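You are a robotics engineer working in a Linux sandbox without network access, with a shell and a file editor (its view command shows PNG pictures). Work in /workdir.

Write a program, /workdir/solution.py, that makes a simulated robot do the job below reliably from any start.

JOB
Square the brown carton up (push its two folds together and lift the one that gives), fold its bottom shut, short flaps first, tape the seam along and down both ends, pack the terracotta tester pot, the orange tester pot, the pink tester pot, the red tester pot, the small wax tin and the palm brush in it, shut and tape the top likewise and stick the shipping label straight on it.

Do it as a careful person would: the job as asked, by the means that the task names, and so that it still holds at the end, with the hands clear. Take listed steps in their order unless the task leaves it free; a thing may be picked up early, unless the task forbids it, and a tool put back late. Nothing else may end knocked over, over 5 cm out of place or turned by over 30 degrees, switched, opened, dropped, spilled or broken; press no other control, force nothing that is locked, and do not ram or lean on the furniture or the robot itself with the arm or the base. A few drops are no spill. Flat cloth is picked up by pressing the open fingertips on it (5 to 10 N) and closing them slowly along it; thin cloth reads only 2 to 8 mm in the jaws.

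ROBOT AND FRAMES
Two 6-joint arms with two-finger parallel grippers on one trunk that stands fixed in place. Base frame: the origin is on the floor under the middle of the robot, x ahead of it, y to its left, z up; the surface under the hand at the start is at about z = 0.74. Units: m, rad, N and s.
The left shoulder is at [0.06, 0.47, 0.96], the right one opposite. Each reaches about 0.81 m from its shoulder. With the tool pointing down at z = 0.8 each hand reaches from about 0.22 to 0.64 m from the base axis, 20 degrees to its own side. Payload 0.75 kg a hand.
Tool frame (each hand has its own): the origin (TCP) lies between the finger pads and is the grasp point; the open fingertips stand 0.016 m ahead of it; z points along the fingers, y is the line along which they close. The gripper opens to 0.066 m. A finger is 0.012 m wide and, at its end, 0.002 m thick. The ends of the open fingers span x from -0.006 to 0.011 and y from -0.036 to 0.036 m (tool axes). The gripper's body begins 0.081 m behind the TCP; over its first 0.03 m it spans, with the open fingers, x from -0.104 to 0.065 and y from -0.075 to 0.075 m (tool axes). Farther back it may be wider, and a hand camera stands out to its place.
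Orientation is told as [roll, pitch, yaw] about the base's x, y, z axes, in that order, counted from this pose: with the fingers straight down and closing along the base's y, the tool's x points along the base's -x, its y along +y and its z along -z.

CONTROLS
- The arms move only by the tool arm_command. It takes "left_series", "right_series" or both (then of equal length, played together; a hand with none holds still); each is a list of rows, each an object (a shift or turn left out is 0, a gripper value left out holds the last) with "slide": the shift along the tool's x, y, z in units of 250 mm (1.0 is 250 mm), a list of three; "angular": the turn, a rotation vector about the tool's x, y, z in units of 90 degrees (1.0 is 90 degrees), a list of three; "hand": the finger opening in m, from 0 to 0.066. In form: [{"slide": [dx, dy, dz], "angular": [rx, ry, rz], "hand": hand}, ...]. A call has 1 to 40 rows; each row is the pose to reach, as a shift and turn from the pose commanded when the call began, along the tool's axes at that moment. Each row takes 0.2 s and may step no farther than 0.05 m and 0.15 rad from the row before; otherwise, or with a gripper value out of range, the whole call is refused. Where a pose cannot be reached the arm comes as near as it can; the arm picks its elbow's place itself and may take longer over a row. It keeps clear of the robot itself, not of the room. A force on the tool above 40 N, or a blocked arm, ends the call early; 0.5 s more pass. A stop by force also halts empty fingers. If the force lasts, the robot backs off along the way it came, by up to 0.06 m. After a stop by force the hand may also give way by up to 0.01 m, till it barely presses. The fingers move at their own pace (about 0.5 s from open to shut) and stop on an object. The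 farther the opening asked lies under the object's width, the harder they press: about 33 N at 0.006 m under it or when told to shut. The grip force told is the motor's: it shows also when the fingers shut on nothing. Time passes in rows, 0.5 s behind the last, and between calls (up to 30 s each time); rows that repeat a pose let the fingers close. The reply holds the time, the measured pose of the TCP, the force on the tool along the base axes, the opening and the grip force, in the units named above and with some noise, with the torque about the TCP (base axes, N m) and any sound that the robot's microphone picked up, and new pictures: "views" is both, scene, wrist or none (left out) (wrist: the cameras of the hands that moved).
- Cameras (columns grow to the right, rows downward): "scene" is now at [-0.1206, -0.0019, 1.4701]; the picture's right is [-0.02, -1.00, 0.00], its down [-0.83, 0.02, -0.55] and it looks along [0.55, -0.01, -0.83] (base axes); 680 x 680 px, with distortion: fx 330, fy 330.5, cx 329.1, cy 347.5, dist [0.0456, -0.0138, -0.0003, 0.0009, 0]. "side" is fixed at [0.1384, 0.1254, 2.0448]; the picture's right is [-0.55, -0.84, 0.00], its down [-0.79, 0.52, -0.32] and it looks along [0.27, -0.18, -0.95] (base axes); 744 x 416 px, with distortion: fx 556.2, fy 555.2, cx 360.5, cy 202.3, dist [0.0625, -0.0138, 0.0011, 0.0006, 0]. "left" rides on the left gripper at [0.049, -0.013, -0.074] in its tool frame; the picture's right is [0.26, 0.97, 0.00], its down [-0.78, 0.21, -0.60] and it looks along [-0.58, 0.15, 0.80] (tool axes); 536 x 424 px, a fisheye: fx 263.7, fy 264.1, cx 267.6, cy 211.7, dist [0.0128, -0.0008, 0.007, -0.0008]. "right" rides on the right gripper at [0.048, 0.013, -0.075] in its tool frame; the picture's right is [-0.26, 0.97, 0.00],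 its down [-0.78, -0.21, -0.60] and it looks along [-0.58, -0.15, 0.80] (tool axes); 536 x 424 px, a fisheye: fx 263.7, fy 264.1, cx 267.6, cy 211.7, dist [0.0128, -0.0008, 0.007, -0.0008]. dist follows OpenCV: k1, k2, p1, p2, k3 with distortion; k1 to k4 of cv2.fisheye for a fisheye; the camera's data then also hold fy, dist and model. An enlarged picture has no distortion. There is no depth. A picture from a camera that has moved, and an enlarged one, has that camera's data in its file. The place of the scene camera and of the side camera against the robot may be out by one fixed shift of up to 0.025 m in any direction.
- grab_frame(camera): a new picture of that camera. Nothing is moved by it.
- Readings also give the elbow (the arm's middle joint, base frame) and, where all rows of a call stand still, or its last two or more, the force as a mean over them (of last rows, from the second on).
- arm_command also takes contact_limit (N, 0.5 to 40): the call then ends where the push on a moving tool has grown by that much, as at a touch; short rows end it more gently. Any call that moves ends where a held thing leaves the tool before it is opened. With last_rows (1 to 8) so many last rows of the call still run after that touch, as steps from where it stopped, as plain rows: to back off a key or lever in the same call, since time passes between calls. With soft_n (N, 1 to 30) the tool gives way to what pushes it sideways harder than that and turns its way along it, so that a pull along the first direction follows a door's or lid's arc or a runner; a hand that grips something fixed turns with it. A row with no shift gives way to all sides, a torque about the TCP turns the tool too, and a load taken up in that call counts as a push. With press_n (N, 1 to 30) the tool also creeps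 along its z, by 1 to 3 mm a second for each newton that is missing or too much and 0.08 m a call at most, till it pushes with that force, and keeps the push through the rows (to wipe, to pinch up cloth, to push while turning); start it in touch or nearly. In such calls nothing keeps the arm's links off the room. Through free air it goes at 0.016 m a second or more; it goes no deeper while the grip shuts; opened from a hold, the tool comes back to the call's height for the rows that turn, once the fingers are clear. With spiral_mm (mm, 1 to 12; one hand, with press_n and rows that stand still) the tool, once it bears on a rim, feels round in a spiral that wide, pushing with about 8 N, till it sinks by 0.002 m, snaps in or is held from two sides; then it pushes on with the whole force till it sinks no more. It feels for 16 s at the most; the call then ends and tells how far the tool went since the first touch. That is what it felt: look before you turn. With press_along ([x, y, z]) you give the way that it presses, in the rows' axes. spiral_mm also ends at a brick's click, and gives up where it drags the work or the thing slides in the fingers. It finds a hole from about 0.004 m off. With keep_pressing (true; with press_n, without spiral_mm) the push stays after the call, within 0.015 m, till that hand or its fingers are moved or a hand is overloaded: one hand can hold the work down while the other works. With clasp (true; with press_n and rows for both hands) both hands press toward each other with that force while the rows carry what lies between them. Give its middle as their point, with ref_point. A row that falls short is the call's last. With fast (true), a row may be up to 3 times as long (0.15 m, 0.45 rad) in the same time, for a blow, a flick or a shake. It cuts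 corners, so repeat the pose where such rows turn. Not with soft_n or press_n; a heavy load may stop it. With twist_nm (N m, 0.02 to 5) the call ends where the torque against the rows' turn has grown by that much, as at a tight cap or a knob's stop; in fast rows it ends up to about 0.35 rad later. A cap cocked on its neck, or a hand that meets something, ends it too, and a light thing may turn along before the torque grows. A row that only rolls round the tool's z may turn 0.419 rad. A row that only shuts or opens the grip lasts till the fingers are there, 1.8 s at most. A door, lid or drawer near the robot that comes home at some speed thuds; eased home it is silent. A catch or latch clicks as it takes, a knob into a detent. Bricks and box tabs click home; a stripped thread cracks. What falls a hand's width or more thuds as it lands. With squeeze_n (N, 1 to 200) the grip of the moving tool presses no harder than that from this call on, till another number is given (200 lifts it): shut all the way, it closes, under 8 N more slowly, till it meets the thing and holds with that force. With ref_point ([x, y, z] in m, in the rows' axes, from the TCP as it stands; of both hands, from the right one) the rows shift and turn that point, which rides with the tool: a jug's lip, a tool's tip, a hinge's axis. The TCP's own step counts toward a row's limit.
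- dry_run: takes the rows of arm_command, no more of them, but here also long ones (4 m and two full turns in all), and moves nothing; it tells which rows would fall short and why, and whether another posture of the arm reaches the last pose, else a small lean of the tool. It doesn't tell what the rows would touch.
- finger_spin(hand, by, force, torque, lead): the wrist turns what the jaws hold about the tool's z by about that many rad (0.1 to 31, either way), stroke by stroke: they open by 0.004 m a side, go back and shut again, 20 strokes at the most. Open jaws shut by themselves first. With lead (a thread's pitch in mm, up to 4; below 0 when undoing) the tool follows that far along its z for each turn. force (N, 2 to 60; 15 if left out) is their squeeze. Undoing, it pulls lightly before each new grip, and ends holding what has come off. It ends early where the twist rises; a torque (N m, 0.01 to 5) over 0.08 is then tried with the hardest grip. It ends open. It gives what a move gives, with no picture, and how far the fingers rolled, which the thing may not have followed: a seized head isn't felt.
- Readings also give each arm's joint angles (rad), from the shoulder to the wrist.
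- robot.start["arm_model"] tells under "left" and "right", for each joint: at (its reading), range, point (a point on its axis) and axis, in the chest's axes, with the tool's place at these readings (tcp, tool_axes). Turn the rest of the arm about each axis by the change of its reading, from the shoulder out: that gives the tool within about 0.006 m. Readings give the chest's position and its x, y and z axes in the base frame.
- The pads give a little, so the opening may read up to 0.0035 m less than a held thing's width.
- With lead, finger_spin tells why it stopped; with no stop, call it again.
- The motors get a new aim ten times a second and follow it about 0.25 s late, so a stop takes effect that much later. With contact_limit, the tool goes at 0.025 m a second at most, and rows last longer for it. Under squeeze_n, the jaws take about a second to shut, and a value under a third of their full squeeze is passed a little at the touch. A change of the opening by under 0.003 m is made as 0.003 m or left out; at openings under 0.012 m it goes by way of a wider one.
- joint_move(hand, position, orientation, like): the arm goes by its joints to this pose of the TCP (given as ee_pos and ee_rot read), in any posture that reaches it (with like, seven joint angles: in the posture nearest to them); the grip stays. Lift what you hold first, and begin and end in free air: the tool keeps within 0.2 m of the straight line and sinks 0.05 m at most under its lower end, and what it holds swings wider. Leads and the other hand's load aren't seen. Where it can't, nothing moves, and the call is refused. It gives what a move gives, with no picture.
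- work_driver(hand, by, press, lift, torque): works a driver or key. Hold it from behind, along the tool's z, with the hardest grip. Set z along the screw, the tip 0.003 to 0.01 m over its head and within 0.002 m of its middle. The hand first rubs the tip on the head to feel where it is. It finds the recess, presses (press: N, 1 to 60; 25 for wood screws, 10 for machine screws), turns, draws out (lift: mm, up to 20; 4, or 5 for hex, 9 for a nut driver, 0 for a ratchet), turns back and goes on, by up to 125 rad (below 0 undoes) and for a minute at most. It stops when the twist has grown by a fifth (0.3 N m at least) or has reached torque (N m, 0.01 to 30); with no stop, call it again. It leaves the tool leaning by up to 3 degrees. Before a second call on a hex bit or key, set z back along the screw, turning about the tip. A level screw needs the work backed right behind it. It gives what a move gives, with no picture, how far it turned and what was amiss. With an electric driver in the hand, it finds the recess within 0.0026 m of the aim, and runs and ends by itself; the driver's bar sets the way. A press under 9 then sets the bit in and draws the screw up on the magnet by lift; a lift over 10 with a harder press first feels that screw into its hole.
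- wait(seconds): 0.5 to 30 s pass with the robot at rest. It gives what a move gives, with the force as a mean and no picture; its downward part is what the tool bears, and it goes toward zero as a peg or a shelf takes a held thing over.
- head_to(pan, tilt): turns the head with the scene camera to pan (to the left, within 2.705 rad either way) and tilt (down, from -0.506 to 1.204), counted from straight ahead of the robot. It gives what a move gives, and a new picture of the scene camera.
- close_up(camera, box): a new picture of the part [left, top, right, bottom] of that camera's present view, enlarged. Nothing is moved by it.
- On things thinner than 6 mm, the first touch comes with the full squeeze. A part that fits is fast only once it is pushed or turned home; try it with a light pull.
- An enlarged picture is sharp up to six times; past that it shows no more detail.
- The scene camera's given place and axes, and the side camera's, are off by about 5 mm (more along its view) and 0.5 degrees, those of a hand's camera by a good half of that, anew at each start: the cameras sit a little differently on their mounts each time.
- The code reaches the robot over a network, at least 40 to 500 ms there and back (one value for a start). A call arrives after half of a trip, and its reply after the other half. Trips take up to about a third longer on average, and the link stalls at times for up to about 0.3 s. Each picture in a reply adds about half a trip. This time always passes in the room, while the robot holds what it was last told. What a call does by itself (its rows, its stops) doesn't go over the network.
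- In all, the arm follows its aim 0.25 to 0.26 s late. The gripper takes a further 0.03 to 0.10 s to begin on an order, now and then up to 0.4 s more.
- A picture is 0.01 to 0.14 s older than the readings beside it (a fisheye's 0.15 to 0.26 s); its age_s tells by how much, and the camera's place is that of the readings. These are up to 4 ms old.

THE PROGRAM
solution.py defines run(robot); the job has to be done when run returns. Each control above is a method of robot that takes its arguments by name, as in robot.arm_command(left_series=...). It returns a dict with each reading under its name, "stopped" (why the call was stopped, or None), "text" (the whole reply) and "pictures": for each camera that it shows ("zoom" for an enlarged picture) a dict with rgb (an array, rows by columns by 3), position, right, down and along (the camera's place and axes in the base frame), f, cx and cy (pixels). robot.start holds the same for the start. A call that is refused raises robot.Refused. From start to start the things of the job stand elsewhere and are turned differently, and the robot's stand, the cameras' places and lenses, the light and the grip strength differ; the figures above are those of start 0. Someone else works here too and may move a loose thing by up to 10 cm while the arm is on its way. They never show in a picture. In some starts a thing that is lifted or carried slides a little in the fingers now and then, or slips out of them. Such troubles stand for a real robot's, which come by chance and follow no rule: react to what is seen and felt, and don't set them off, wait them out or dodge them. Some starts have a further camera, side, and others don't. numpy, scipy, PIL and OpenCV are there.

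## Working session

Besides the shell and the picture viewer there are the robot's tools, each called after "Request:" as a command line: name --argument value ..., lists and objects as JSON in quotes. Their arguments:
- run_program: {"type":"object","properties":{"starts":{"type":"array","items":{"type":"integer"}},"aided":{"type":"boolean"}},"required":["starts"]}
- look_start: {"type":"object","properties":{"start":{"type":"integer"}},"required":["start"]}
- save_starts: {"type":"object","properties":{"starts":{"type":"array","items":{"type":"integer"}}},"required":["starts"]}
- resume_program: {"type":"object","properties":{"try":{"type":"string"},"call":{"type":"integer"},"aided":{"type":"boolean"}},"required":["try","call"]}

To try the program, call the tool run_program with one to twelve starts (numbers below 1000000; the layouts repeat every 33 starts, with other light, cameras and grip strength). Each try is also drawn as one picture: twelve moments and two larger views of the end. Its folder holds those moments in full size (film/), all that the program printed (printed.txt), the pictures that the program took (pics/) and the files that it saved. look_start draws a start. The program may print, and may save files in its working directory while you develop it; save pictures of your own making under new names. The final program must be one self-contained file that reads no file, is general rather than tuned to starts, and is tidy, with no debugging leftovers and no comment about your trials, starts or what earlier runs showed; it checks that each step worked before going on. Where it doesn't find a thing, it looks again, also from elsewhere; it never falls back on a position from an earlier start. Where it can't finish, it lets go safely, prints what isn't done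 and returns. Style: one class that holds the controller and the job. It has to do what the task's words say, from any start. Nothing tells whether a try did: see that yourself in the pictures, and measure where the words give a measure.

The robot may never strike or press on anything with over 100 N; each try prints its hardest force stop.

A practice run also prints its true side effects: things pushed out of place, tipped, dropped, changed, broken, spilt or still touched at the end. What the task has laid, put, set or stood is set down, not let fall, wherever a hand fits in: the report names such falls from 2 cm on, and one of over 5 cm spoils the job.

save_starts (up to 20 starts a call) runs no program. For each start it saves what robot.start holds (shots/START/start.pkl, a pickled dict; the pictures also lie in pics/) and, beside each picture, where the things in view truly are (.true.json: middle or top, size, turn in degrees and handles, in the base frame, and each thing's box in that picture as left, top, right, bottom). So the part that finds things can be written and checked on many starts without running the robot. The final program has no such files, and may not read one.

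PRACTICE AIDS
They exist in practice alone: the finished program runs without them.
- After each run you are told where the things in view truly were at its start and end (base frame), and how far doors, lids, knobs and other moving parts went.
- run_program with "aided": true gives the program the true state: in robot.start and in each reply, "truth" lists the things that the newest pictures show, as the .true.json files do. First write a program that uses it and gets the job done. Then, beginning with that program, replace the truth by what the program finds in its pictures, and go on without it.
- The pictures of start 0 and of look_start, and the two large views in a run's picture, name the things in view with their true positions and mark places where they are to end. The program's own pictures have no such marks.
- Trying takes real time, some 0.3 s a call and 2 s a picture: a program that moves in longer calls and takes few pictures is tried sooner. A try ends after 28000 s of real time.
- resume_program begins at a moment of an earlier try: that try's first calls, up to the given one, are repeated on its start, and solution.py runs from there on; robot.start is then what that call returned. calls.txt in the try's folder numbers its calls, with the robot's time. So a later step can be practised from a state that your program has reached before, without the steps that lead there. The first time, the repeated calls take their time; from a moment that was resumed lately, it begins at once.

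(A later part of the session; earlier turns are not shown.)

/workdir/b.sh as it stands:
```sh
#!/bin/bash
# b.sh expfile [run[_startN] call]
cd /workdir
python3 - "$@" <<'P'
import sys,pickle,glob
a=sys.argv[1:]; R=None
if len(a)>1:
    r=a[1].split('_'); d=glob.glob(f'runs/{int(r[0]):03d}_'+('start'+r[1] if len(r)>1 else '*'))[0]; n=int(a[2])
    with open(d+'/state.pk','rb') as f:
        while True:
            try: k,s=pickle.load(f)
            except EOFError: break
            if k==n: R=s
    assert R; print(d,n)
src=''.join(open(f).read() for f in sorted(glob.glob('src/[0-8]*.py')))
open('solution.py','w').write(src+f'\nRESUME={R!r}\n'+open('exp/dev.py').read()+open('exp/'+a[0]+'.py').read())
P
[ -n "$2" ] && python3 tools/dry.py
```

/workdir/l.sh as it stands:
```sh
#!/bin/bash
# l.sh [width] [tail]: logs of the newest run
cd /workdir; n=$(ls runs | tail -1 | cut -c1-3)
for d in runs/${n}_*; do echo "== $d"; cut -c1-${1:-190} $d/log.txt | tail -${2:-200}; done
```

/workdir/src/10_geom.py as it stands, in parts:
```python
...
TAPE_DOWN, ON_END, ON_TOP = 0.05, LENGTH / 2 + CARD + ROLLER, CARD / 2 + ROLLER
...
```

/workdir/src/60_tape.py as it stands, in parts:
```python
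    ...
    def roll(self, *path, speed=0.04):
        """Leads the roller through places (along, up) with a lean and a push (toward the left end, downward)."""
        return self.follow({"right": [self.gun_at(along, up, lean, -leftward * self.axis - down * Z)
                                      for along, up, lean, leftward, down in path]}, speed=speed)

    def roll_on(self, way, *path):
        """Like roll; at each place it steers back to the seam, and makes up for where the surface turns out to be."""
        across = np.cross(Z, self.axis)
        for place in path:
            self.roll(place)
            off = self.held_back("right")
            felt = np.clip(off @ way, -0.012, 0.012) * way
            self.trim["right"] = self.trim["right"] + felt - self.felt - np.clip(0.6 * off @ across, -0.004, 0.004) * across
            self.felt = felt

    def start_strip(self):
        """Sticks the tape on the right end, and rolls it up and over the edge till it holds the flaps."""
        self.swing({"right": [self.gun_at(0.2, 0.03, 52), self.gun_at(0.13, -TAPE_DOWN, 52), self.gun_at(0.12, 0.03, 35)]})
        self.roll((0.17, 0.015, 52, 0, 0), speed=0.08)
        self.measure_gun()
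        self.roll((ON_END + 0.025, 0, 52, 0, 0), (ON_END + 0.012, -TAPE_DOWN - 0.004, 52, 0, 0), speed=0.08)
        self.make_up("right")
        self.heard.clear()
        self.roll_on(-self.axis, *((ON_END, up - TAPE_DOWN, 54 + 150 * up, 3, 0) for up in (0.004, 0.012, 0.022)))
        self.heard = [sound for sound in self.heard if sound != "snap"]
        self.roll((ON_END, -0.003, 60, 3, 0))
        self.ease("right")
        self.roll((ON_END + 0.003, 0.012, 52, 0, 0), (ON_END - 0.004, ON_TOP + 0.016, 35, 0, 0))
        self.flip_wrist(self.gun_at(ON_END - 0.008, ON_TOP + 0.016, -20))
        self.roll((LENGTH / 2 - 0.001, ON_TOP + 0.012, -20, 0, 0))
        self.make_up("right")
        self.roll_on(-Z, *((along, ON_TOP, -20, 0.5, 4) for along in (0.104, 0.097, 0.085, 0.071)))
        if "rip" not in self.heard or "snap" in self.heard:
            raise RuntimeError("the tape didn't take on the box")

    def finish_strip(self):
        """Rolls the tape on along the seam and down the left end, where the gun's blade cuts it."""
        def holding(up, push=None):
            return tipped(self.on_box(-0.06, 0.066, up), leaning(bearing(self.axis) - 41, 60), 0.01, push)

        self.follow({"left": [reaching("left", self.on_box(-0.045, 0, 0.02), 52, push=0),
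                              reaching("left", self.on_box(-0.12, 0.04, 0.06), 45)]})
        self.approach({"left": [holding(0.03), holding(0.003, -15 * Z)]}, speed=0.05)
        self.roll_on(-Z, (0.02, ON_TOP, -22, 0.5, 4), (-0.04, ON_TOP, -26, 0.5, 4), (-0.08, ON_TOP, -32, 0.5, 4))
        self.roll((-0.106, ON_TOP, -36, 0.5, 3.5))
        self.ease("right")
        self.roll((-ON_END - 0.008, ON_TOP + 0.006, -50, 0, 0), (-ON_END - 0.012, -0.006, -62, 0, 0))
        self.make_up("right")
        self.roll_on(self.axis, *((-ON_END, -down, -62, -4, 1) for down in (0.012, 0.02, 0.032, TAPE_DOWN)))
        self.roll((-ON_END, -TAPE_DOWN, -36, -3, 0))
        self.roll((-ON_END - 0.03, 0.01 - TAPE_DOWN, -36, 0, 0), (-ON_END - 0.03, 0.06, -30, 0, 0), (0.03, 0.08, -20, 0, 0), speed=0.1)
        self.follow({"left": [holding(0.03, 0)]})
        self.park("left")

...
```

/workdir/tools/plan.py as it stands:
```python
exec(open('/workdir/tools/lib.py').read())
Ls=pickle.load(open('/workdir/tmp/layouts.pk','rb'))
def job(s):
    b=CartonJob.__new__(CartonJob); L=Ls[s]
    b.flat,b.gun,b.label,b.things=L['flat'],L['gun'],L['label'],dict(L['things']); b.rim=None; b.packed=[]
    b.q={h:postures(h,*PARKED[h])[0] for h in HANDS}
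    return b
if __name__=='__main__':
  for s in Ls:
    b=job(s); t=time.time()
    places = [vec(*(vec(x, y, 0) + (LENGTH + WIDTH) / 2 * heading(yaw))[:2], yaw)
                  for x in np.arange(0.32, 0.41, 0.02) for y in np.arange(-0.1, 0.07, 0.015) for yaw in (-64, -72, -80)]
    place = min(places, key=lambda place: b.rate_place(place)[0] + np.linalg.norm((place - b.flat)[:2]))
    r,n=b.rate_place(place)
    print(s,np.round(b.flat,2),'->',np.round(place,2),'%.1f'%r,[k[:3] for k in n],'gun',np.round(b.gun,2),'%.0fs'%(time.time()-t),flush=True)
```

Request:
resume_program --try "089_start9" --call 568 --aided true

```text
start 9: the program ran to its end; ended at 1478 s after 92 calls; force stops 0; side effects: none; picture: runs/097_start9/film.png
truly, at the start (base frame, m): terracotta tester pot middle [0.323, 0.061, 0.766], turned -97.0 degrees; brown carton inside top [0.356, -0.091, 0.823], turned -90.0 degrees; orange tester pot middle [0.298, 0.155, 0.766], turned -130.0 degrees; pink tester pot middle [0.401, 0.088, 0.766], turned 135.0 degrees; red tester pot middle [0.386, 0.173, 0.766], turned -68.0 degrees; small wax tin middle [0.499, 0.183, 0.754], turned -93.0 degrees; palm brush middle [0.518, 0.104, 0.771], turned -68.0 degrees; shipping label middle [0.611, 0.14, 0.815], turned -100.0 degrees; brown carton left bottom flap middle [0.313, -0.061, 0.748], turned to 0.0 degrees (shut 90.0, open 0.0); brown carton front bottom flap middle [0.309, -0.091, 0.742], turned to 0.0 degrees (shut 90.0, open 0.0); brown carton left wall middle [0.4, -0.061, 0.748], turned to 2.0 degrees (shut 90.0, open 0.0); brown carton back bottom flap middle [0.308, -0.251, 0.751], turned to 0.0 degrees (shut 90.0, open 0.0); brown carton back wall middle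 [0.399, -0.251, 0.751], turned to 178.0 degrees (shut 90.0, open 0.0); brown carton left top flap middle [0.488, -0.062, 0.748], turned to 0.0 degrees (shut 90.0, open 0.0); brown carton front top flap middle [0.492, -0.092, 0.742], turned to 0.0 degrees (shut 90.0, open 0.0); brown carton back top flap middle [0.49, -0.252, 0.751], turned to 0.0 degrees (shut 90.0, open 0.0)
truly, at the end (base frame, m): brown carton middle [0.472, -0.144, 0.792], turned -60.0 degrees; palm brush middle [0.339, -0.157, 0.778], turned 8.0 degrees; shipping label middle [0.611, 0.14, 0.815], turned -100.0 degrees; spindle middle [0.365, -0.765, 0.808], turned -90.0 degrees; red tape gun middle [0.486, -0.483, 0.769], turned 1.0 degrees; brown carton right top flap middle [0.438, -0.249, 0.839], turned to 90.0 degrees (shut 90.0, open 0.0); brown carton back top flap middle [0.368, -0.21, 0.843], turned to 90.2 degrees (shut 90.0, open 0.0); brown carton back wall middle [0.333, -0.231, 0.792], turned to 91.7 degrees (shut 90.0, open 0.0); brown carton right wall middle [0.459, -0.284, 0.792], turned to 88.3 degrees (shut 90.0, open 0.0); spindle middle [0.365, -0.825, 0.808], turned -90.0 degrees; brown carton front top flap middle [0.437, -0.165, 0.843], turned to 90.3 degrees (shut 90.0, open 0.0); brown carton left top flap middle [0.368, -0.126, 0.839], turned to 90.0 degrees (shut 90.0, open 0.0); cracked spindle middle [0.52, -0.853, 0.818], turned -90.0 degrees
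truly, parts that move: brown carton left bottom flap turns from 90 (shut) to 0 (open) degrees: 0 at the start, 0 to 0 on the way, 0 at the end; brown carton front bottom flap turns from 90 (shut) to 0 (open) degrees: 0 at the start, 0 to 0 on the way, 0 at the end; brown carton left wall turns from 90 (shut) to 0 (open) degrees: 2 at the start, 2 to 88.3 on the way, 88.3 at the end; brown carton back bottom flap turns from 90 (shut) to 0 (open) degrees: 0 at the start, 0 to 0 on the way, 0 at the end; brown carton back wall turns from 90 (shut) to 0 (open) degrees: 178 at the start, 91.7 to 178 on the way, 91.7 at the end; brown carton left top flap turns from 90 (shut) to 0 (open) degrees: 0 at the start, 0 to 90 on the way, 90 at the end; brown carton front top flap turns from 90 (shut) to 0 (open) degrees: 0 at the start, 0 to 90.3 on the way, 90.3 at the end; brown carton back top flap turns from 90 (shut) to 0 (open) degrees: 0 at the start, 0 to 90.3 on the way, 90.2 at the end
```

```bash
cd /workdir && ./l.sh 150 | tail -n +7; ./b.sh e64 89_5 208
```

```text
  #578 [136   0 -56] true [138   4 -50] ax [0 1] lean 53 rot [0 0 0] F [  0  -1 -10] box 7 o22.0
  #580 [125  -1 -44] true [133  -2 -50] ax [2 0] lean 52 rot [-2 -1  3] F [10  4 -6] box 7 o22.7 rip
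  #582 [123  -1 -38] true [132  -1 -45] ax [2 0] lean 52 rot [-2 -1  4] F [-1 -4 -4] box 7 o22.7
  #584 [122  -1 -28] true [133   0 -38] ax [2 0] lean 52 rot [-2 -1  5] F [ 2 -1 -8] box 7 o23.1
  #586 [122   0  -4] true [132   1 -16] ax [2 0] lean 55 rot [-2 -1  5] F [  3   1 -11] box 7 o23.1 rip
  #588 [122  -1  23] true [129   5  21] ax [-1  0] lean 33 rot [0 1 2] F [ 7  7 -6] box 7 o22.2
  #591 [108  -4  21] true [113   1  19] ax [-2  0] lean -21 rot [1 0 1] F [ 2  0 -1] box 7 o22.0
  #593 [110  -1  25] true [115   2  23] ax [0 1] lean -21 rot [0 0 1] F [ 2 -6 -7] box 7 o22.0
  #595 [97  2 15] true [102   6  13] ax [-2  0] lean -19 rot [0 0 1] F [2 0 8] box 7 o22.0 rip
  #597 [88 -1 15] true [94  1 13] ax [-2  1] lean -19 rot [0 0 2] F [ 2 -5 -2] box 7 o22.0 rip
  #599 [76 -2 16] true [84  1 13] ax [-1  1] lean -19 rot [-1  0  2] F [ 3 -5  1] box 7 o22.0
  #601 [63 -1 16] true [71  2 13] ax [-1  1] lean -20 rot [0 0 2] F [ 3 -5  2] box 7 o22.0 rip
#601 t=1366 real=95 > finish_strip
  #609 [ 9  0 15] true [16  2 13] ax [-2  1] lean -20 rot [0 0 1] F [ 5 -4  3] box 7 o22.0 rip rip
  #611 [-48  -2  13] true [-34   2  13] ax [-1  1] lean -27 rot [0 0 3] F [ 6 -4  5] box 7 o22.2 rip rip
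  #613 [-88  -4   6] true [-64   3  12] ax [-1  1] lean -37 rot [0 1 7] F [ 8 -5  4] box 7 o23.3 rip
  #615 [-112   -1   -1] true [-79  -2  13] ax [0 5] lean -45 rot [-3 -2 11] F [ 8 -5  3] box 7 o24.4 rip
  #617 [-138   -2  -13] true [-138   -7  -24] ax [-4  1] lean -60 rot [ 1 -4 -2] F [13 -7 -2] box 7 o22.2
  #619 [-137    2   -5] true [-138   -3  -16] ax [-4  1] lean -59 rot [ 1 -4 -2] F [-11   6  -7] box 7 o22.2
  #621 [-115   -1  -11] true [-119   -7  -26] ax [-6  1] lean -59 rot [ 3 -4 -4] F [-18   8  -7] box 7 o22.9 rip
  #623 [-106   -3  -20] true [-119  -16  -43] ax [-10   1] lean -55 rot [ 5 -7 -7] F [-17   7  -7] box 7 o24.0
  #625 [-104   -1  -31] true [-120  -17  -57] ax [-11   1] lean -54 rot [ 6 -8 -8] F [ 2 -4 -1] box 7 o24.2
  #627 [-103   -1  -50] true [-121  -17  -77] ax [-12   1] lean -53 rot [ 6 -9 -9] F [-5  0 -2] box 7 o24.2
  #629 [-102    8  -37] true [-128  -11  -51] ax [-10   4] lean -29 rot [ 6 -9 -9] F [-12   6  -3] box 7 o24.4 snap
  #631 [46  5 82] true [23  3 74] ax [-2  2] lean -13 rot [ 1 -2 -7] F [-4  8 -1] box 7 o23.5
#635 t=1422 real=187 > let_go right
#639 t=1433 real=197 > put_gun_back
True
end #660 t=1477 real=231
runs/089_start5 208
DRY t=134 ok
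```

```bash
cd /workdir && cat > tmp/p.py <<'E'
from tools.ed import *
f='src/60_tape.py'
sub(f,'''        self.roll_on(-Z, (0.02, ON_TOP, -22, 0.5, 4), (-0.04, ON_TOP, -26, 0.5, 4), (-0.08, ON_TOP, -32, 0.5, 4))
        self.roll((-0.106, ON_TOP, -36, 0.5, 3.5))
''','''        self.roll_on(-Z, *((along, ON_TOP, -20, 0.5, 3.5) for along in (0.02, -0.03, -0.075, -0.104)))
''','(-ON_END, -down, -62, -4, 1)','(-ON_END, -down, -62, -2.5, 0.5)','(-ON_END, -TAPE_DOWN, -36, -3, 0)','(-ON_END, -TAPE_DOWN, -36, -2, 0)',
'np.clip(off @ way, -0.012, 0.012)','np.clip(off @ way, -0.01, 0.008)','(along, ON_TOP, -20, 0.5, 4)','(along, ON_TOP, -20, 0.5, 3.5)')
E
PYTHONPATH=. python3 tmp/p.py && ./b.sh e64 89_9 568; ./b.sh e64 89_0 665;  ./b.sh e64 89_5 208
```

```text
runs/089_start9 568
DRY #601: hands 24 mm apart [('left', [-113, -21, -109]), ('right', [22, -74, -81])]
DRY t=130 ok
runs/089_start0 665
DRY t=128 ok
runs/089_start5 208
DRY t=133 ok
```

Request:
resume_program --try "089_start5" --call 208 --aided true

```text
start 5: the program ran to its end; ended at 580 s after 92 calls; force stops 0; side effects: none; picture: runs/098_start5/film.png
truly, at the start (base frame, m): brown carton middle [0.415, -0.157, 0.742], turned -89.0 degrees; terracotta tester pot middle [0.312, 0.012, 0.766], turned 170.0 degrees; brown carton inside top [0.371, -0.158, 0.823], turned -89.0 degrees; orange tester pot middle [0.302, 0.126, 0.766], turned -67.0 degrees; pink tester pot middle [0.39, 0.06, 0.766], turned 115.0 degrees; red tester pot middle [0.393, 0.14, 0.766], turned 125.0 degrees; small wax tin middle [0.515, 0.155, 0.754], turned 127.0 degrees; palm brush middle [0.484, 0.015, 0.771], turned -109.0 degrees; shipping label middle [0.63, 0.098, 0.815], turned -81.0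 degrees; label feeder middle [0.655, 0.102, 0.777], turned -81.0 degrees; brown carton left bottom flap middle [0.327, -0.129, 0.748], turned to 0.0 degrees (shut 90.0, open 0.0); brown carton front bottom flap middle [0.324, -0.159, 0.742], turned to 0.0 degrees (shut 90.0, open 0.0); brown carton left wall middle [0.414, -0.126, 0.748], turned to 2.0 degrees (shut 90.0, open 0.0); brown carton back bottom flap middle [0.328, -0.319, 0.751], turned to 0.0 degrees (shut 90.0, open 0.0); brown carton left top flap middle [0.502, -0.124, 0.748], turned to 0.0 degrees (shut 90.0, open 0.0); brown carton back wall middle [0.419, -0.316, 0.751], turned to 178.0 degrees (shut 90.0, open 0.0)
truly, at the end (base frame, m): brown carton middle [0.321, -0.218, 0.871], turned -60.0 degrees; terracotta tester pot middle [0.595, -0.028, 0.766], turned 122.0 degrees; brown carton inside top [0.391, -0.177, 0.916], turned -60.0 degrees; orange tester pot middle [0.302, 0.126, 0.766], turned -67.0 degrees; pink tester pot middle [0.39, 0.06, 0.766], turned 115.0 degrees; red tester pot middle [0.393, 0.14, 0.766], turned 125.0 degrees; small wax tin middle [0.515, 0.155, 0.754], turned 127.0 degrees; palm brush middle [0.478, 0.067, 0.771], turned -107.0 degrees; shipping label middle [0.63, 0.098, 0.815], turned -81.0 degrees; brown carton right wall middle [0.449, -0.275, 0.871], turned to 88.3 degrees (shut 90.0, open 0.0); brown carton right bottom flap middle [0.43, -0.24, 0.918], turned to 90.0 degrees (shut 90.0, open 0.0); brown carton front bottom flap middle [0.356, -0.198, 0.922], turned to 90.2 degrees (shut 90.0, open 0.0); spindle middle [0.365, -0.815, 0.808], turned -90.0 degrees; brown carton right top flap middle [0.449, -0.275, 0.784], turned to 0.0 degrees (shut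 90.0, open 0.0); red tape gun middle [0.552, -0.54, 0.769], turned -3.0 degrees; brown carton front top flap middle [0.321, -0.218, 0.78], turned to -0.4 degrees (shut 90.0, open 0.0)
truly, parts that move: brown carton left bottom flap turns from 90 (shut) to 0 (open) degrees: 0 at the start, 0 to 90 on the way, 90 at the end; brown carton front bottom flap turns from 90 (shut) to 0 (open) degrees: 0 at the start, 0 to 90.3 on the way, 90.2 at the end; brown carton left wall turns from 90 (shut) to 0 (open) degrees: 2 at the start, 2 to 88.3 on the way, 88.3 at the end; brown carton back bottom flap turns from 90 (shut) to 0 (open) degrees: 0 at the start, 0 to 90.3 on the way, 90.3 at the end; brown carton left top flap turns from 90 (shut) to 0 (open) degrees: 0 at the start, 0 to 0 on the way, 0 at the end; brown carton back wall turns from 90 (shut) to 0 (open) degrees: 178 at the start, 91.7 to 178 on the way, 91.7 at the end; brown carton right bottom flap turns from 90 (shut) to 0 (open) degrees: 90 at the start, 90 to 90 on the way, 90 at the end; brown carton right wall turns from 90 (shut) to 0 (open) degrees: 88.3 at the start, 88.3 to 88.3 on the way, 88.3 at the end
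```

```bash
cd /workdir && ./l.sh 150; ./b.sh e64 89_0 665
```

```text
== runs/098_start5
#208 t=440 real=0 > start_strip
  #213 [170  -2   7] true [171  -2   9] ax [0 1] lean 53 rot [ 0  0 -1] F [ 9  6 -6] box 6 o21.8
  hold q 0.86 34.6 [ 0 -7 -2]
  #214 [170   1   2] true [171  -2   9] ax [0 1] lean 53 rot [ 0 -1 -1] F [ 9  6 -6] box 6 o21.8
  #216 [139  -3 -59] true [140  -4 -52] ax [0 1] lean 52 rot [ 0  0 -1] F [1 0 0] box 6 o21.8
  #218 [136   0 -57] true [138  -2 -50] ax [0 1] lean 53 rot [ 0  0 -1] F [  1   0 -10] box 6 o21.8
  #220 [127  -1 -48] true [128  -4 -42] ax [0 1] lean 55 rot [ 0 -1 -1] F [ 8  5 -9] box 3 o22.1 rip
  #222 [125  -1 -38] true [129  -2 -34] ax [0 1] lean 56 rot [0 0 0] F [-3 -5 -4] box 2 o21.8 rip
  #224 [125   1 -29] true [128  -1 -25] ax [0 1] lean 57 rot [0 0 0] F [ 2 -1 -7] box 2 o21.8
  #226 [124   0  -4] true [128   0   1] ax [0 1] lean 60 rot [0 0 0] F [ 4  2 -9] box 2 o21.8 rip
  #228 [122  -1  23] true [124  -4  26] ax [1 1] lean 35 rot [ 0 -1  0] F [ 4  3 -6] box 2 o21.8
  #231 [109  -4  19] true [107  -4  18] ax [-2  1] lean -19 rot [ 1 -1 -1] F [ 0 -1 -3] box 2 o21.8
  #233 [106   0  26] true [105  -2  27] ax [1 2] lean -19 rot [-1 -1  0] F [ 1 -8 -7] box 2 o21.8
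  #235 [93  1 13] true [91  1 14] ax [-1  1] lean -17 rot [0 0 0] F [1 3 7] box 2 o21.8 rip
  #237 [89  1 13] true [85 -1 14] ax [-1  1] lean -17 rot [ 0  0 -1] F [2 2 5] box 2 o21.8
  #239 [73 -4 13] true [71 -6 14] ax [0 2] lean -17 rot [-1 -1  0] F [ 3 -5 -1] box 3 o21.8 rip
  #241 [60 -1 13] true [56 -3 14] ax [-1  2] lean -16 rot [ 0 -1 -1] F [ 4 -4 -1] box 3 o21.8
#241 t=478 real=67 > finish_strip
  #249 [ 8  0 13] true [ 6  0 14] ax [-2  1] lean -17 rot [ 1 -1 -1] F [ 4 -4  0] box 2 o21.8 rip
  #251 [-41  -1  12] true [-42  -3  14] ax [-1  2] lean -17 rot [-1 -1  0] F [ 6 -4  1] box 2 o21.8 rip
  #253 [-86  -1  12] true [-88  -3  14] ax [-1  2] lean -17 rot [ 0 -1  0] F [ 5 -4  2] box 2 o21.8 rip
  #255 [-121  -10   -1] true [-125  -11    0] ax [0 4] lean -16 rot [-1 -1 -1] F [ 6 -6 -7] box 3 o21.8 rip
  #257 [-138   -2  -13] true [-138   -3  -16] ax [-1  1] lean -61 rot [ 0 -1  0] F [13 -6 -4] box 2 o21.8
  #259 [-139    0   -6] true [-140    0   -9] ax [-1  1] lean -61 rot [ 0 -1 -1] F [ 4 -4 -7] box 2 o21.8
  #261 [-121    0  -13] true [-123    1  -18] ax [-2  1] lean -61 rot [ 1 -1 -1] F [-17   9  -6] box 2 o21.8 rip
  #263 [-119    0  -23] true [-122   -2  -28] ax [-2  1] lean -61 rot [ 1 -1 -1] F [-17   9  -6] box 2 o21.8
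  #265 [-118   -1  -32] true [-122   -4  -38] ax [-2  1] lean -60 rot [ 1 -2 -2] F [-4  0 -1] box 2 o22.1 rip
  #267 [-118   -1  -49] true [-123   -4  -56] ax [-2  1] lean -60 rot [ 1 -2 -2] F [-5  0  0] box 2 o22.1
  #269 [-116    2  -48] true [-129   -3  -53] ax [-3  1] lean -33 rot [ 3 -3 -4] F [-13   6  -6] box 3 o22.1 snap
  #271 [38 -1 80] true [26 -4 80] ax [-3  2] lean -17 rot [ 2 -2 -4] F [-4  7  0] box 3 o22.1
#275 t=523 real=134 > let_go right
#279 t=534 real=146 > put_gun_back
True
end #300 t=580 real=184
runs/089_start0 665
DRY t=128 ok
```

```bash
cd /workdir && cat > tmp/p.py <<'E'
from tools.ed import *
f='src/60_tape.py'
sub(f,'''        across = np.cross(Z, self.axis)
        for place in path:''','''        for place in path:''','np.clip(0.6 * off @ across, -0.004, 0.004) * across','np.clip(0.6 * (off - off @ way * way), -0.004, 0.004)',
'(along, ON_TOP, -20, 0.5, 3.5) for along in (0.104, 0.097, 0.085, 0.071)','(along, ON_TOP, -20, 0, 3.5) for along in (0.107, 0.098, 0.085, 0.068)',
'(along, ON_TOP, -20, 0.5, 3.5) for along in (0.02, -0.03, -0.075, -0.104)','(along, ON_TOP, -20, 0, 3.5) for along in (0.02, -0.03, -0.075, -0.103)','steers back to the seam','steers back to the path')
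E
PYTHONPATH=. python3 tmp/p.py && ./b.sh e64 89_0 665
```

```text
runs/089_start0 665
DRY t=129 ok
```

Request:
resume_program --try "089_start0" --call 665 --aided true

```text
start 0: the program ran to its end; ended at 1571 s after 92 calls; force stops 0; side effects: none; picture: runs/099_start0/film.png
truly, at the start (base frame, m): terracotta tester pot middle [0.328, -0.081, 0.766], turned -155.0 degrees; brown carton inside top [0.508, -0.178, 0.823], turned -100.0 degrees; orange tester pot middle [0.449, 0.143, 0.766], turned 113.0 degrees; pink tester pot middle [0.291, -0.003, 0.766], turned -177.0 degrees; red tester pot middle [0.373, 0.012, 0.766], turned 157.0 degrees; small wax tin middle [0.462, 0.035, 0.754], turned -81.0 degrees; palm brush middle [0.319, -0.188, 0.771], turned 37.0 degrees; shipping label middle [0.61, 0.033, 0.815], turned -78.0 degrees; brown carton back bottom flap middle [0.435, -0.327, 0.751], turned to 0.0 degrees (shut 90.0, open 0.0); brown carton left bottom flap middle [0.471, -0.141, 0.748], turned to 0.0 degrees (shut 90.0, open 0.0); brown carton front bottom flap middle [0.462, -0.17, 0.742], turned to 0.0 degrees (shut 90.0, open 0.0); brown carton right bottom flap middle [0.433, -0.357, 0.745], turned to -0.0 degrees (shut 90.0, open 0.0); label feeder middle [0.636, 0.038, 0.777], turned -78.0 degrees; brown carton back wall middle [0.525, -0.343, 0.751], turned to 178.0 degrees (shut 90.0, open 0.0); brown carton left wall middle [0.557, -0.156, 0.748], turned to 2.0 degrees (shut 90.0, open 0.0); brown carton back top flap middle [0.615, -0.358, 0.751], turned to 0.0 degrees (shut 90.0, open 0.0)
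truly, at the end (base frame, m): brown carton middle [0.464, -0.142, 0.792], turned -60.0 degrees; terracotta tester pot middle [0.434, -0.169, 0.769], turned -142.0 degrees; brown carton inside top [0.393, -0.184, 0.748], turned -60.0 degrees; orange tester pot middle [0.354, -0.215, 0.769], turned -115.0 degrees; pink tester pot middle [0.46, -0.219, 0.773], turned 118.0 degrees; red tester pot middle [0.395, -0.262, 0.773], turned 5.0 degrees; small wax tin middle [0.395, -0.107, 0.761], turned -71.0 degrees; palm brush middle [0.328, -0.155, 0.778], turned 95.0 degrees; shipping label middle [0.61, 0.033, 0.815], turned -78.0 degrees; red tape gun middle [0.472, -0.554, 0.769], turned -9.0 degrees; brown carton right top flap middle [0.43, -0.247, 0.839], turned to 90.0 degrees (shut 90.0, open 0.0); brown carton back top flap middle [0.36, -0.208, 0.843], turned to 90.2 degrees (shut 90.0, open 0.0); brown carton right wall middle [0.451, -0.282, 0.792], turned to 88.6 degrees (shut 90.0, open 0.0); brown carton back wall middle [0.325, -0.229, 0.792], turned to 91.4 degrees (shut 90.0, open 0.0); brown carton right bottom flap middle [0.43, -0.247, 0.745], turned to 89.7 degrees (shut 90.0, open 0.0); spindle middle [0.365, -0.865, 0.808], turned -90.0 degrees
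truly, parts that move: brown carton back bottom flap turns from 90 (shut) to 0 (open) degrees: 0 at the start, 0 to 90.3 on the way, 90 at the end; brown carton left bottom flap turns from 90 (shut) to 0 (open) degrees: 0 at the start, 0 to 104 on the way, 89.7 at the end; brown carton front bottom flap turns from 90 (shut) to 0 (open) degrees: 0 at the start, 0 to 90.3 on the way, 90 at the end; brown carton right bottom flap turns from 90 (shut) to 0 (open) degrees: -0 at the start, -0 to 101 on the way, 89.7 at the end; brown carton back wall turns from 90 (shut) to 0 (open) degrees: 178 at the start, 45 to 178 on the way, 91.4 at the end; brown carton left wall turns from 90 (shut) to 0 (open) degrees: 2 at the start, 2 to 135 on the way, 88.6 at the end; brown carton back top flap turns from 90 (shut) to 0 (open) degrees: 0 at the start, 0 to 90.3 on the way, 90.2 at the end; brown carton left top flap turns from 90 (shut) to 0 (open) degrees: 0 at the start, 0 to 103 on the way, 90 at the end
```

```bash
cd /workdir && ./l.sh 150; grep -n -A200 "> lay_down" runs/089_start3/log.txt | cut -c1-170 | sed -n 1,70p
```

```text
== runs/099_start0
#665 t=1422 real=0 > start_strip
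  #670 [171  -2   8] true [162  19   9] ax [-4 -3] lean 52 rot [0 6 0] F [ 9  6 -8] box 0 o21.8
  hold q 0.86 40.5 [-1  0  1]
  #671 [165  23   7] true [162  19  11] ax [-4 -3] lean 53 rot [ 0 -1 -1] F [ 9  6 -8] box 0 o21.8
  #673 [138  -3 -60] true [137  -5 -58] ax [1 1] lean 52 rot [ 0 -1  0] F [ 1  0 -1] box 0 o21.8
  #675 [137   0 -56] true [135   0 -52] ax [0 1] lean 53 rot [ 1  0 -1] F [  3   1 -10] box 0 o21.8
  #677 [125   1 -46] true [125  -1 -47] ax [1 1] lean 53 rot [ 0 -1  1] F [ 8  3 -4] box 0 o21.8 rip
  #679 [124  -1 -37] true [125  -5 -39] ax [1 1] lean 54 rot [ 0 -1  1] F [ 1 -2 -5] box 0 o21.8
  #681 [124  -1 -30] true [125  -4 -32] ax [1 1] lean 56 rot [ 0 -1  1] F [-1 -4 -2] box 0 o21.8 rip
  #683 [125   0  -5] true [125  -2  -8] ax [1 1] lean 58 rot [ 0 -1  1] F [  4   1 -11] box 0 o21.8 rip
  #685 [121  -2  24] true [123  -5  22] ax [1 1] lean 34 rot [-1 -1  1] F [ 7  7 -6] box 0 o21.8
  #688 [108  -4  20] true [105  -6  22] ax [-1  1] lean -20 rot [0 0 0] F [2 1 0] box 0 o21.8
  #690 [110  -2  26] true [108  -7  29] ax [-1  2] lean -20 rot [ 0 -1  0] F [-1 -9 -8] box 0 o21.8
  #692 [102  -4  11] true [99 -8 14] ax [-1  2] lean -18 rot [ 0 -1  0] F [1 0 4] box 0 o21.8
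  #694 [99 -1 10] true [95 -5 14] ax [0 2] lean -19 rot [-1 -1  0] F [ 3 -4  2] box 0 o21.8 rip
  #696 [86  0 11] true [83 -4 14] ax [-1  2] lean -19 rot [ 0 -1  0] F [ 4 -5  0] box 0 o21.8 rip
  #698 [69  1 10] true [66 -1 13] ax [-2  1] lean -19 rot [ 1 -1  0] F [ 3 -5  0] box 0 o21.8 rip
#698 t=1466 real=85 > finish_strip
  #706 [18  0 11] true [14 -5 14] ax [-1  2] lean -18 rot [ 0 -1  0] F [ 4 -5  1] box 0 o21.8 rip
  #708 [-29   1  11] true [-34  -4  14] ax [-1  2] lean -18 rot [ 0 -1  0] F [ 5 -5  2] box 0 o21.8 rip
  #710 [-76  -1  11] true [-78  -6  14] ax [-2  2] lean -19 rot [ 0 -1  0] F [ 6 -4  1] box 0 o21.8 rip
  #712 [-103   -2   11] true [-105   -6   14] ax [-2  2] lean -19 rot [ 1 -1  0] F [ 6 -6  0] box 0 o21.8 rip
  #714 [-138   -3  -14] true [-145   -8  -12] ax [-1  1] lean -61 rot [ 0 -1 -1] F [12 -7 -3] box 0 o21.8
  #716 [-136    1   -7] true [-143   -3   -7] ax [-1  1] lean -61 rot [ 0 -1 -1] F [ 1 -1 -9] box 0 o21.8
  #718 [-119    2  -12] true [-125   -3  -12] ax [-2  1] lean -62 rot [ 0 -1 -1] F [-16   9  -6] box 0 o21.8
  #720 [-116   -1  -20] true [-126   -4  -24] ax [-1  1] lean -60 rot [ 0  0 -3] F [-16   8  -7] box 0 o22.1 rip
  #722 [-116   -1  -30] true [-125   -5  -33] ax [-1  1] lean -60 rot [ 0 -1 -2] F [-6  1 -1] box 0 o21.8
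  #724 [-115   -1  -49] true [-127   -5  -53] ax [-1  1] lean -59 rot [ 0 -1 -3] F [-5  0 -1] box 0 o21.8 rip snap rip
  #726 [-115    1  -49] true [-130   -4  -51] ax [0 1] lean -33 rot [ 1 -1 -4] F [-14   6  -7] box 0 o22.1 snap
  #728 [39  2 81] true [22 -2 82] ax [-1  1] lean -16 rot [ 0 -1 -4] F [-4  8 -1] box 0 o22.1
#732 t=1517 real=166 > let_go right
#736 t=1528 real=177 > put_gun_back
True
end #757 t=1570 real=209
60:#343 t=802 real=667 > lay_down [ 0.46  -0.14   0.823] [ 0.292 -0.956  0.   ]
61-  #358 box [ 0.462 -0.142  0.823] -70.2 q 0.87 skew -2.8 [-7  1  3 -3] err 0 0 0 1.7 n3
62-  @358 brown carton [0.461, -0.139, 0.905] y-72.0 t180 | red tape gun [0.463, -0.585, 0.769] y-12.0 t0 | Bt=1 Ft=-0 Rt=-0 Rw=88
63-#358 t=845 real=701 > stand_up [ 0.462 -0.142  0.823] [ 0.338 -0.941  0.   ] [ 0.395 -0.19   0.793] [ 0.515 -0.857  0.   ]
64-  #372 box [ 0.397 -0.193  0.843] -57.4 q 0.90 skew -0.9 [-1  2 -1 -1] err 0 -4 0 1.5 n2
65-  @372 brown carton [0.468, -0.146, 0.792] y-59.0 t90 | red tape gun [0.463, -0.585, 0.769] y-12.0 t0 | Bt=1 Bw=92 Rb=90 Rt=-0 Rw=88
66-  #380 things ter[310,42]e[-4,-1] pin[613,-52]e[-2,-1] red[387,132]e[-3,0] ora[288,152]e[-4,0] wax[495,122]e[-2,1] pal[286,-385]e[-5,-2]
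67-#380 t=885 real=737 > pick right terracotta pot 0.202
68-  #385 confirm [ 2 -2] q 0.85 err [-2 -3]
69-#403 t=932 real=782 > pick left orange pot 0.09
70-  confirm q -0.00
71-#408 !! pick: the orange pot is not where it was
72-#408 t=953 real=792 > let_go left
73-#412 t=961 real=796 > let_go right
74-  #423 things pin[613,-52]e[-2,-1] red[387,132]e[-3,0] ora[342,67]e[-4,-1] wax[495,122]e[-2,1] pal[286,-385]e[-5,-2]
75-#423 t=965 real=806 > pick right orange pot 0.202
76-  #428 confirm [ 2 -2] q 0.80 err [-2 -3]
77-#447 t=1027 real=858 > pick right pink pot 0.09
78-  #452 confirm [-2 -2] q 0.74 err [-4 -3]
79-   #462 ['stopped in row 4 (right hand): the force on the tool passed its limit at 40 N (the readings are from after the stop); the commanded pose is now the measured 
80-#462 t=1070 real=884 > let_go left
81-#466 t=1074 real=888 > let_go right
82-   #467 heard ['thud']
83-  #476 things pin[358,36]e[-3,-1] red[387,132]e[-3,0] wax[495,122]e[-2,1] pal[286,-385]e[-5,-2]
84-#476 t=1085 real=899 > pick right pink pot 0.202
85-  #481 confirm [ 1 -2] q 0.86 err [-2 -2]
86-   #493 ['stopped in row 4 (right hand): the force on the tool passed its limit at 40 N (the readings are from after the stop); the commanded pose is now the measured 
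87-#493 t=1122 real=921 > let_go left
88-#497 t=1126 real=926 > let_go right
89-  #510 things pin[358,36]e[-142,239] red[387,132]e[-3,0] wax[495,122]e[-2,1] pal[286,-385]e[-5,-2]
90-#510 t=1135 real=941 > pick right pink pot 0.202
91-  confirm q -0.00
92-#515 !! pick: the pink pot is not where it was
93-#515 t=1151 real=948 > let_go left
94-#519 t=1156 real=950 > let_go right
95-  #532 things pin[358,36]e[-142,239] red[387,132]e[-3,0] wax[495,122]e[-2,1] pal[286,-385]e[-5,-2]
96-#532 t=1167 real=964 > pick right pink pot 0.202
97-  confirm q -0.00
98-#537 !! pick: the pink pot is not where it was
99-#537 t=1183 real=971 > let_go left
100-#541 t=1187 real=975 > let_go right
101-  #554 things pin[358,36]e[-142,239] red[387,132]e[-3,0] wax[495,122]e[-2,1] pal[286,-385]e[-5,-2]
102-#554 t=1199 real=990 > pick right pink pot 0.202
103-  confirm q 0.00
104-#559 !! pick: the pink pot is not where it was
105-#559 t=1215 real=996 > let_go left
106-#563 t=1219 real=1001 > let_go right
107-  #576 things pin[358,36]e[-142,239] red[387,132]e[-3,0] wax[495,122]e[-2,1] pal[286,-385]e[-5,-2]
108-#576 t=1230 real=1016 > pick right pink pot 0.202
109-  confirm q 0.00
110-#581 !! pick: the pink pot is not where it was
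111-#581 t=1246 real=1022 > let_go left
112-#585 t=1251 real=1025 > let_go right
113-  #598 things pin[358,36]e[-142,239] red[387,132]e[-3,0] wax[495,122]e[-2,1] pal[286,-385]e[-5,-2]
114-#598 t=1262 real=1039 > pick right pink pot 0.202
115-  confirm q 0.00
116-#603 !! pick: the pink pot is not where it was
117-#603 t=1278 real=1046 > let_go left
118-#607 t=1283 real=1048 > let_go right
119-end #611 t=1294 real=1054
```

```bash
cd /workdir; grep -n -A200 "> lay_down" runs/089_start8/log.txt | cut -c1-200 | sed -n 5,70p; python3 tools/plan.py 2>&1 | tail -30 | cut -c1-200
```

```text
53-  #344 box [ 0.398 -0.191  0.843] -59.0 q 0.92 skew -0.7 [2 4 2 1] err -4 1 0 0.8 n2
54-  @344 brown carton [0.467, -0.15, 0.792] y-60.0 t90 | red tape gun [0.499, -0.514, 0.769] y10.0 t0 | Bt=1 Bw=92 Rb=90 Rt=0 Rw=88
55-  #352 things ora[556,53]e[-3,3] pin[509,-610]e[-1,5] ter[492,127]e[-2,2] red[613,-132]e[-3,4] wax[601,-38]e[-3,3] pal[391,154]e[-3,2]
56-#356 t=717 real=615 > pick left terracotta pot 0.09
57-  #361 confirm [-1  3] q 0.90 err [-3  5]
58-#377 t=757 real=643 > pick right terracotta pot 0.202
59-  #382 confirm [-2 -2] q 0.85 err [-5  2]
60-#400 t=794 real=682 > pick left orange pot 0.09
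61-  #405 confirm [-1  2] q 0.86 err [-4  5]
62-#421 t=835 real=710 > pick right orange pot 0.202
63-  #426 confirm [-3 -4] q 0.82 err [-5  2]
64-   #432 ['stopped in row 4 (right hand): the held thing left the tool; the commanded pose is now the measured one']
65-#432 !! pick: stopped in row 4 (right hand): the held thing left the tool; the commanded pose is now the measured one
66-#432 t=853 real=721 > let_go left
67-#436 t=856 real=722 > let_go right
68-  #447 things ora[327,15]e[-1,3] pin[509,-610]e[-1,5] red[613,-132]e[-3,4] wax[601,-38]e[-3,3] pal[391,154]e[-3,2]
69-#447 t=866 real=732 > pick right orange pot 0.202
70-  #452 confirm [-3 -1] q 0.81 err [-5  2]
71-#467 t=906 real=760 > pick right pink pot 0.202
72-  #473 confirm [ 1 -1] q 0.87 err [0 4]
73-#487 t=946 real=787 > pick right red pot 0.202
74-  #492 confirm [0 0] q 0.86 err [-3  4]
75-#510 t=988 real=828 > pick right wax tin 0.09
76-  #515 confirm [-1 -1] q 0.88 err [-4  2]
77-   #525 ['stopped in row 4 (right hand): the force on the tool passed its limit at 42 N (the readings are from after the stop); the commanded pose is now the measured one']
78-#525 t=1025 real=854 > let_go left
79-#529 t=1028 real=858 > let_go right
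80-   #530 heard ['thud']
81-  #537 things wax[365,61]e[-2,2] pal[391,154]e[-3,2]
82-#537 t=1038 real=866 > pick right wax tin 0.202
83-  #542 confirm [-3 -1] q 0.87 err [-5  1]
84-#560 t=1077 real=909 > pick left palm brush 0.09
85-  #565 confirm [0 3] q 0.88 err [-3  5]
86-#581 t=1119 real=933 > pick right palm brush 0.202
87-  confirm q 0.00
88-#586 !! pick: the palm brush is not where it was
89-#586 t=1128 real=939 > let_go left
90-#590 t=1132 real=942 > let_go right
91-  #597 things pal[381,41]e[-35,15]
92-#597 t=1142 real=951 > pick right palm brush 0.202
93-  confirm q 0.25
94-#602 !! pick: the palm brush is not where it was
95-#602 t=1152 real=957 > let_go left
96-#606 t=1156 real=960 > let_go right
97-  #613 things pal[381,41]e[-35,15]
98-#613 t=1166 real=968 > pick right palm brush 0.202
99-  confirm q 0.25
100-#618 !! pick: the palm brush is not where it was
101-#618 t=1176 real=974 > let_go left
102-#622 t=1179 real=976 > let_go right
103-  #629 things pal[381,40]e[-35,14]
104-#629 t=1190 real=983 > pick right palm brush 0.202
105-  confirm q 0.26
106-#634 !! pick: the palm brush is not where it was
107-#634 t=1200 real=989 > let_go left
108-#638 t=1203 real=991 > let_go right
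109-  #645 things pal[381,40]e[-35,14]
110-#645 t=1214 real=999 > pick right palm brush 0.202
111-  confirm q 0.26
112-#650 !! pick: the palm brush is not where it was
113-#650 t=1224 real=1005 > let_go left
114-#654 t=1228 real=1007 > let_go right
115-  #661 things pal[381,41]e[-35,15]
116-#661 t=1237 real=1015 > pick right palm brush 0.202
117-  confirm q 0.26
118-#666 !! pick: the palm brush is not where it was
0 [   0.54   -0.26 -100.  ] -> [  0.37  -0.23 -80.  ] 6.2 ['ter', 'pin', 'red', 'wax', 'pal'] gun [ 0.42 -0.56 -8.15] 2s
1 [  0.42  -0.28 -86.  ] -> [  0.4   -0.22 -72.  ] 2.6 ['ter', 'pal'] gun [ 0.52 -0.61 27.53] 2s
2 [ 0.47 -0.29 -8.  ] -> [  0.37  -0.26 -80.  ] 4.4 ['ter', 'pin', 'pal'] gun [  0.41  -0.62 -11.82] 2s
3 [  0.44  -0.28 -60.  ] -> [  0.44  -0.21 -72.  ] 3.1 ['ter', 'pin', 'pal'] gun [  0.41  -0.59 -11.37] 2s
4 [   0.46   -0.22 -130.  ] -> [  0.4   -0.22 -72.  ] 0.6 [] gun [ 0.51 -0.54  6.99] 2s
5 [  0.42  -0.24 -89.  ] -> [  0.4   -0.22 -72.  ] 2.6 ['ter', 'pal'] gun [ 0.51 -0.54 -1.5 ] 2s
6 [  0.39  -0.2  -78.  ] -> [  0.37  -0.2  -80.  ] 1.7 ['ter'] gun [ 0.45 -0.55  2.56] 2s
7 [  0.51  -0.22 -97.  ] -> [  0.42  -0.22 -72.  ] 2.2 ['ora', 'pal'] gun [ 0.42 -0.63  9.87] 2s
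8 [  0.43  -0.26 -87.  ] -> [  0.4   -0.13 -72.  ] 3.4 ['ter', 'pin', 'red'] gun [ 0.45 -0.52 10.73] 2s
9 [  0.4   -0.17 -90.  ] -> [  0.35  -0.18 -80.  ] 2.2 ['ter'] gun [ 0.43 -0.48  2.62] 2s
10 [  0.4   -0.32 -92.  ] -> [  0.41  -0.2  -80.  ] 5.5 ['ter', 'pin', 'red', 'wax', 'pal'] gun [ 0.48 -0.63 -0.23] 2s
11 [  0.43  -0.24 -90.  ] -> [  0.38  -0.19 -72.  ] 4.0 ['ter', 'red', 'wax'] gun [ 0.43 -0.58 10.37] 2s
12 [  0.47  -0.25 -51.  ] -> [  0.42  -0.22 -72.  ] 2.2 ['ter', 'pal'] gun [ 0.48 -0.6  -0.86] 2s
13 [   0.44   -0.3  -103.  ] -> [  0.4   -0.16 -72.  ] 4.5 ['ter', 'ora', 'red', 'pal'] gun [ 0.45 -0.66 -9.51] 2s
14 [  0.46  -0.26 -69.  ] -> [  0.37  -0.2  -80.  ] 3.7 ['ter', 'pin', 'pal'] gun [ 0.44 -0.54  3.67] 2s
15 [  0.42  -0.14 -84.  ] -> [  0.4   -0.19 -72.  ] 0.5 [] gun [ 0.5  -0.52  0.11] 2s
16 [  0.42  -0.2  -74.  ] -> [  0.39  -0.21 -80.  ] 0.5 [] gun [ 0.49 -0.52 13.65] 2s
17 [  0.48  -0.18 -90.  ] -> [  0.39  -0.23 -80.  ] 1.7 ['ter'] gun [ 0.48 -0.54  9.95] 2s
18 [  0.48  -0.14 -73.  ] -> [  0.37  -0.24 -80.  ] 2.2 ['ora'] gun [ 0.57 -0.46  0.42] 2s
19 [  0.43  -0.24 -90.  ] -> [  0.41  -0.18 -80.  ] 2.5 ['pin', 'pal'] gun [ 0.43 -0.58 10.03] 2s
20 [  0.41  -0.18 -65.  ] -> [  0.39  -0.21 -80.  ] 0.5 [] gun [ 0.5  -0.51 -5.88] 2s
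21 [   0.39   -0.24 -110.  ] -> [  0.43  -0.23 -80.  ] 3.2 ['pin', 'pal'] gun [ 0.46 -0.59 -7.8 ] 2s
22 [  0.48  -0.08 -90.  ] -> [  0.39  -0.14 -80.  ] 1.5 ['pin'] gun [ 0.47 -0.43  9.81] 2s
```

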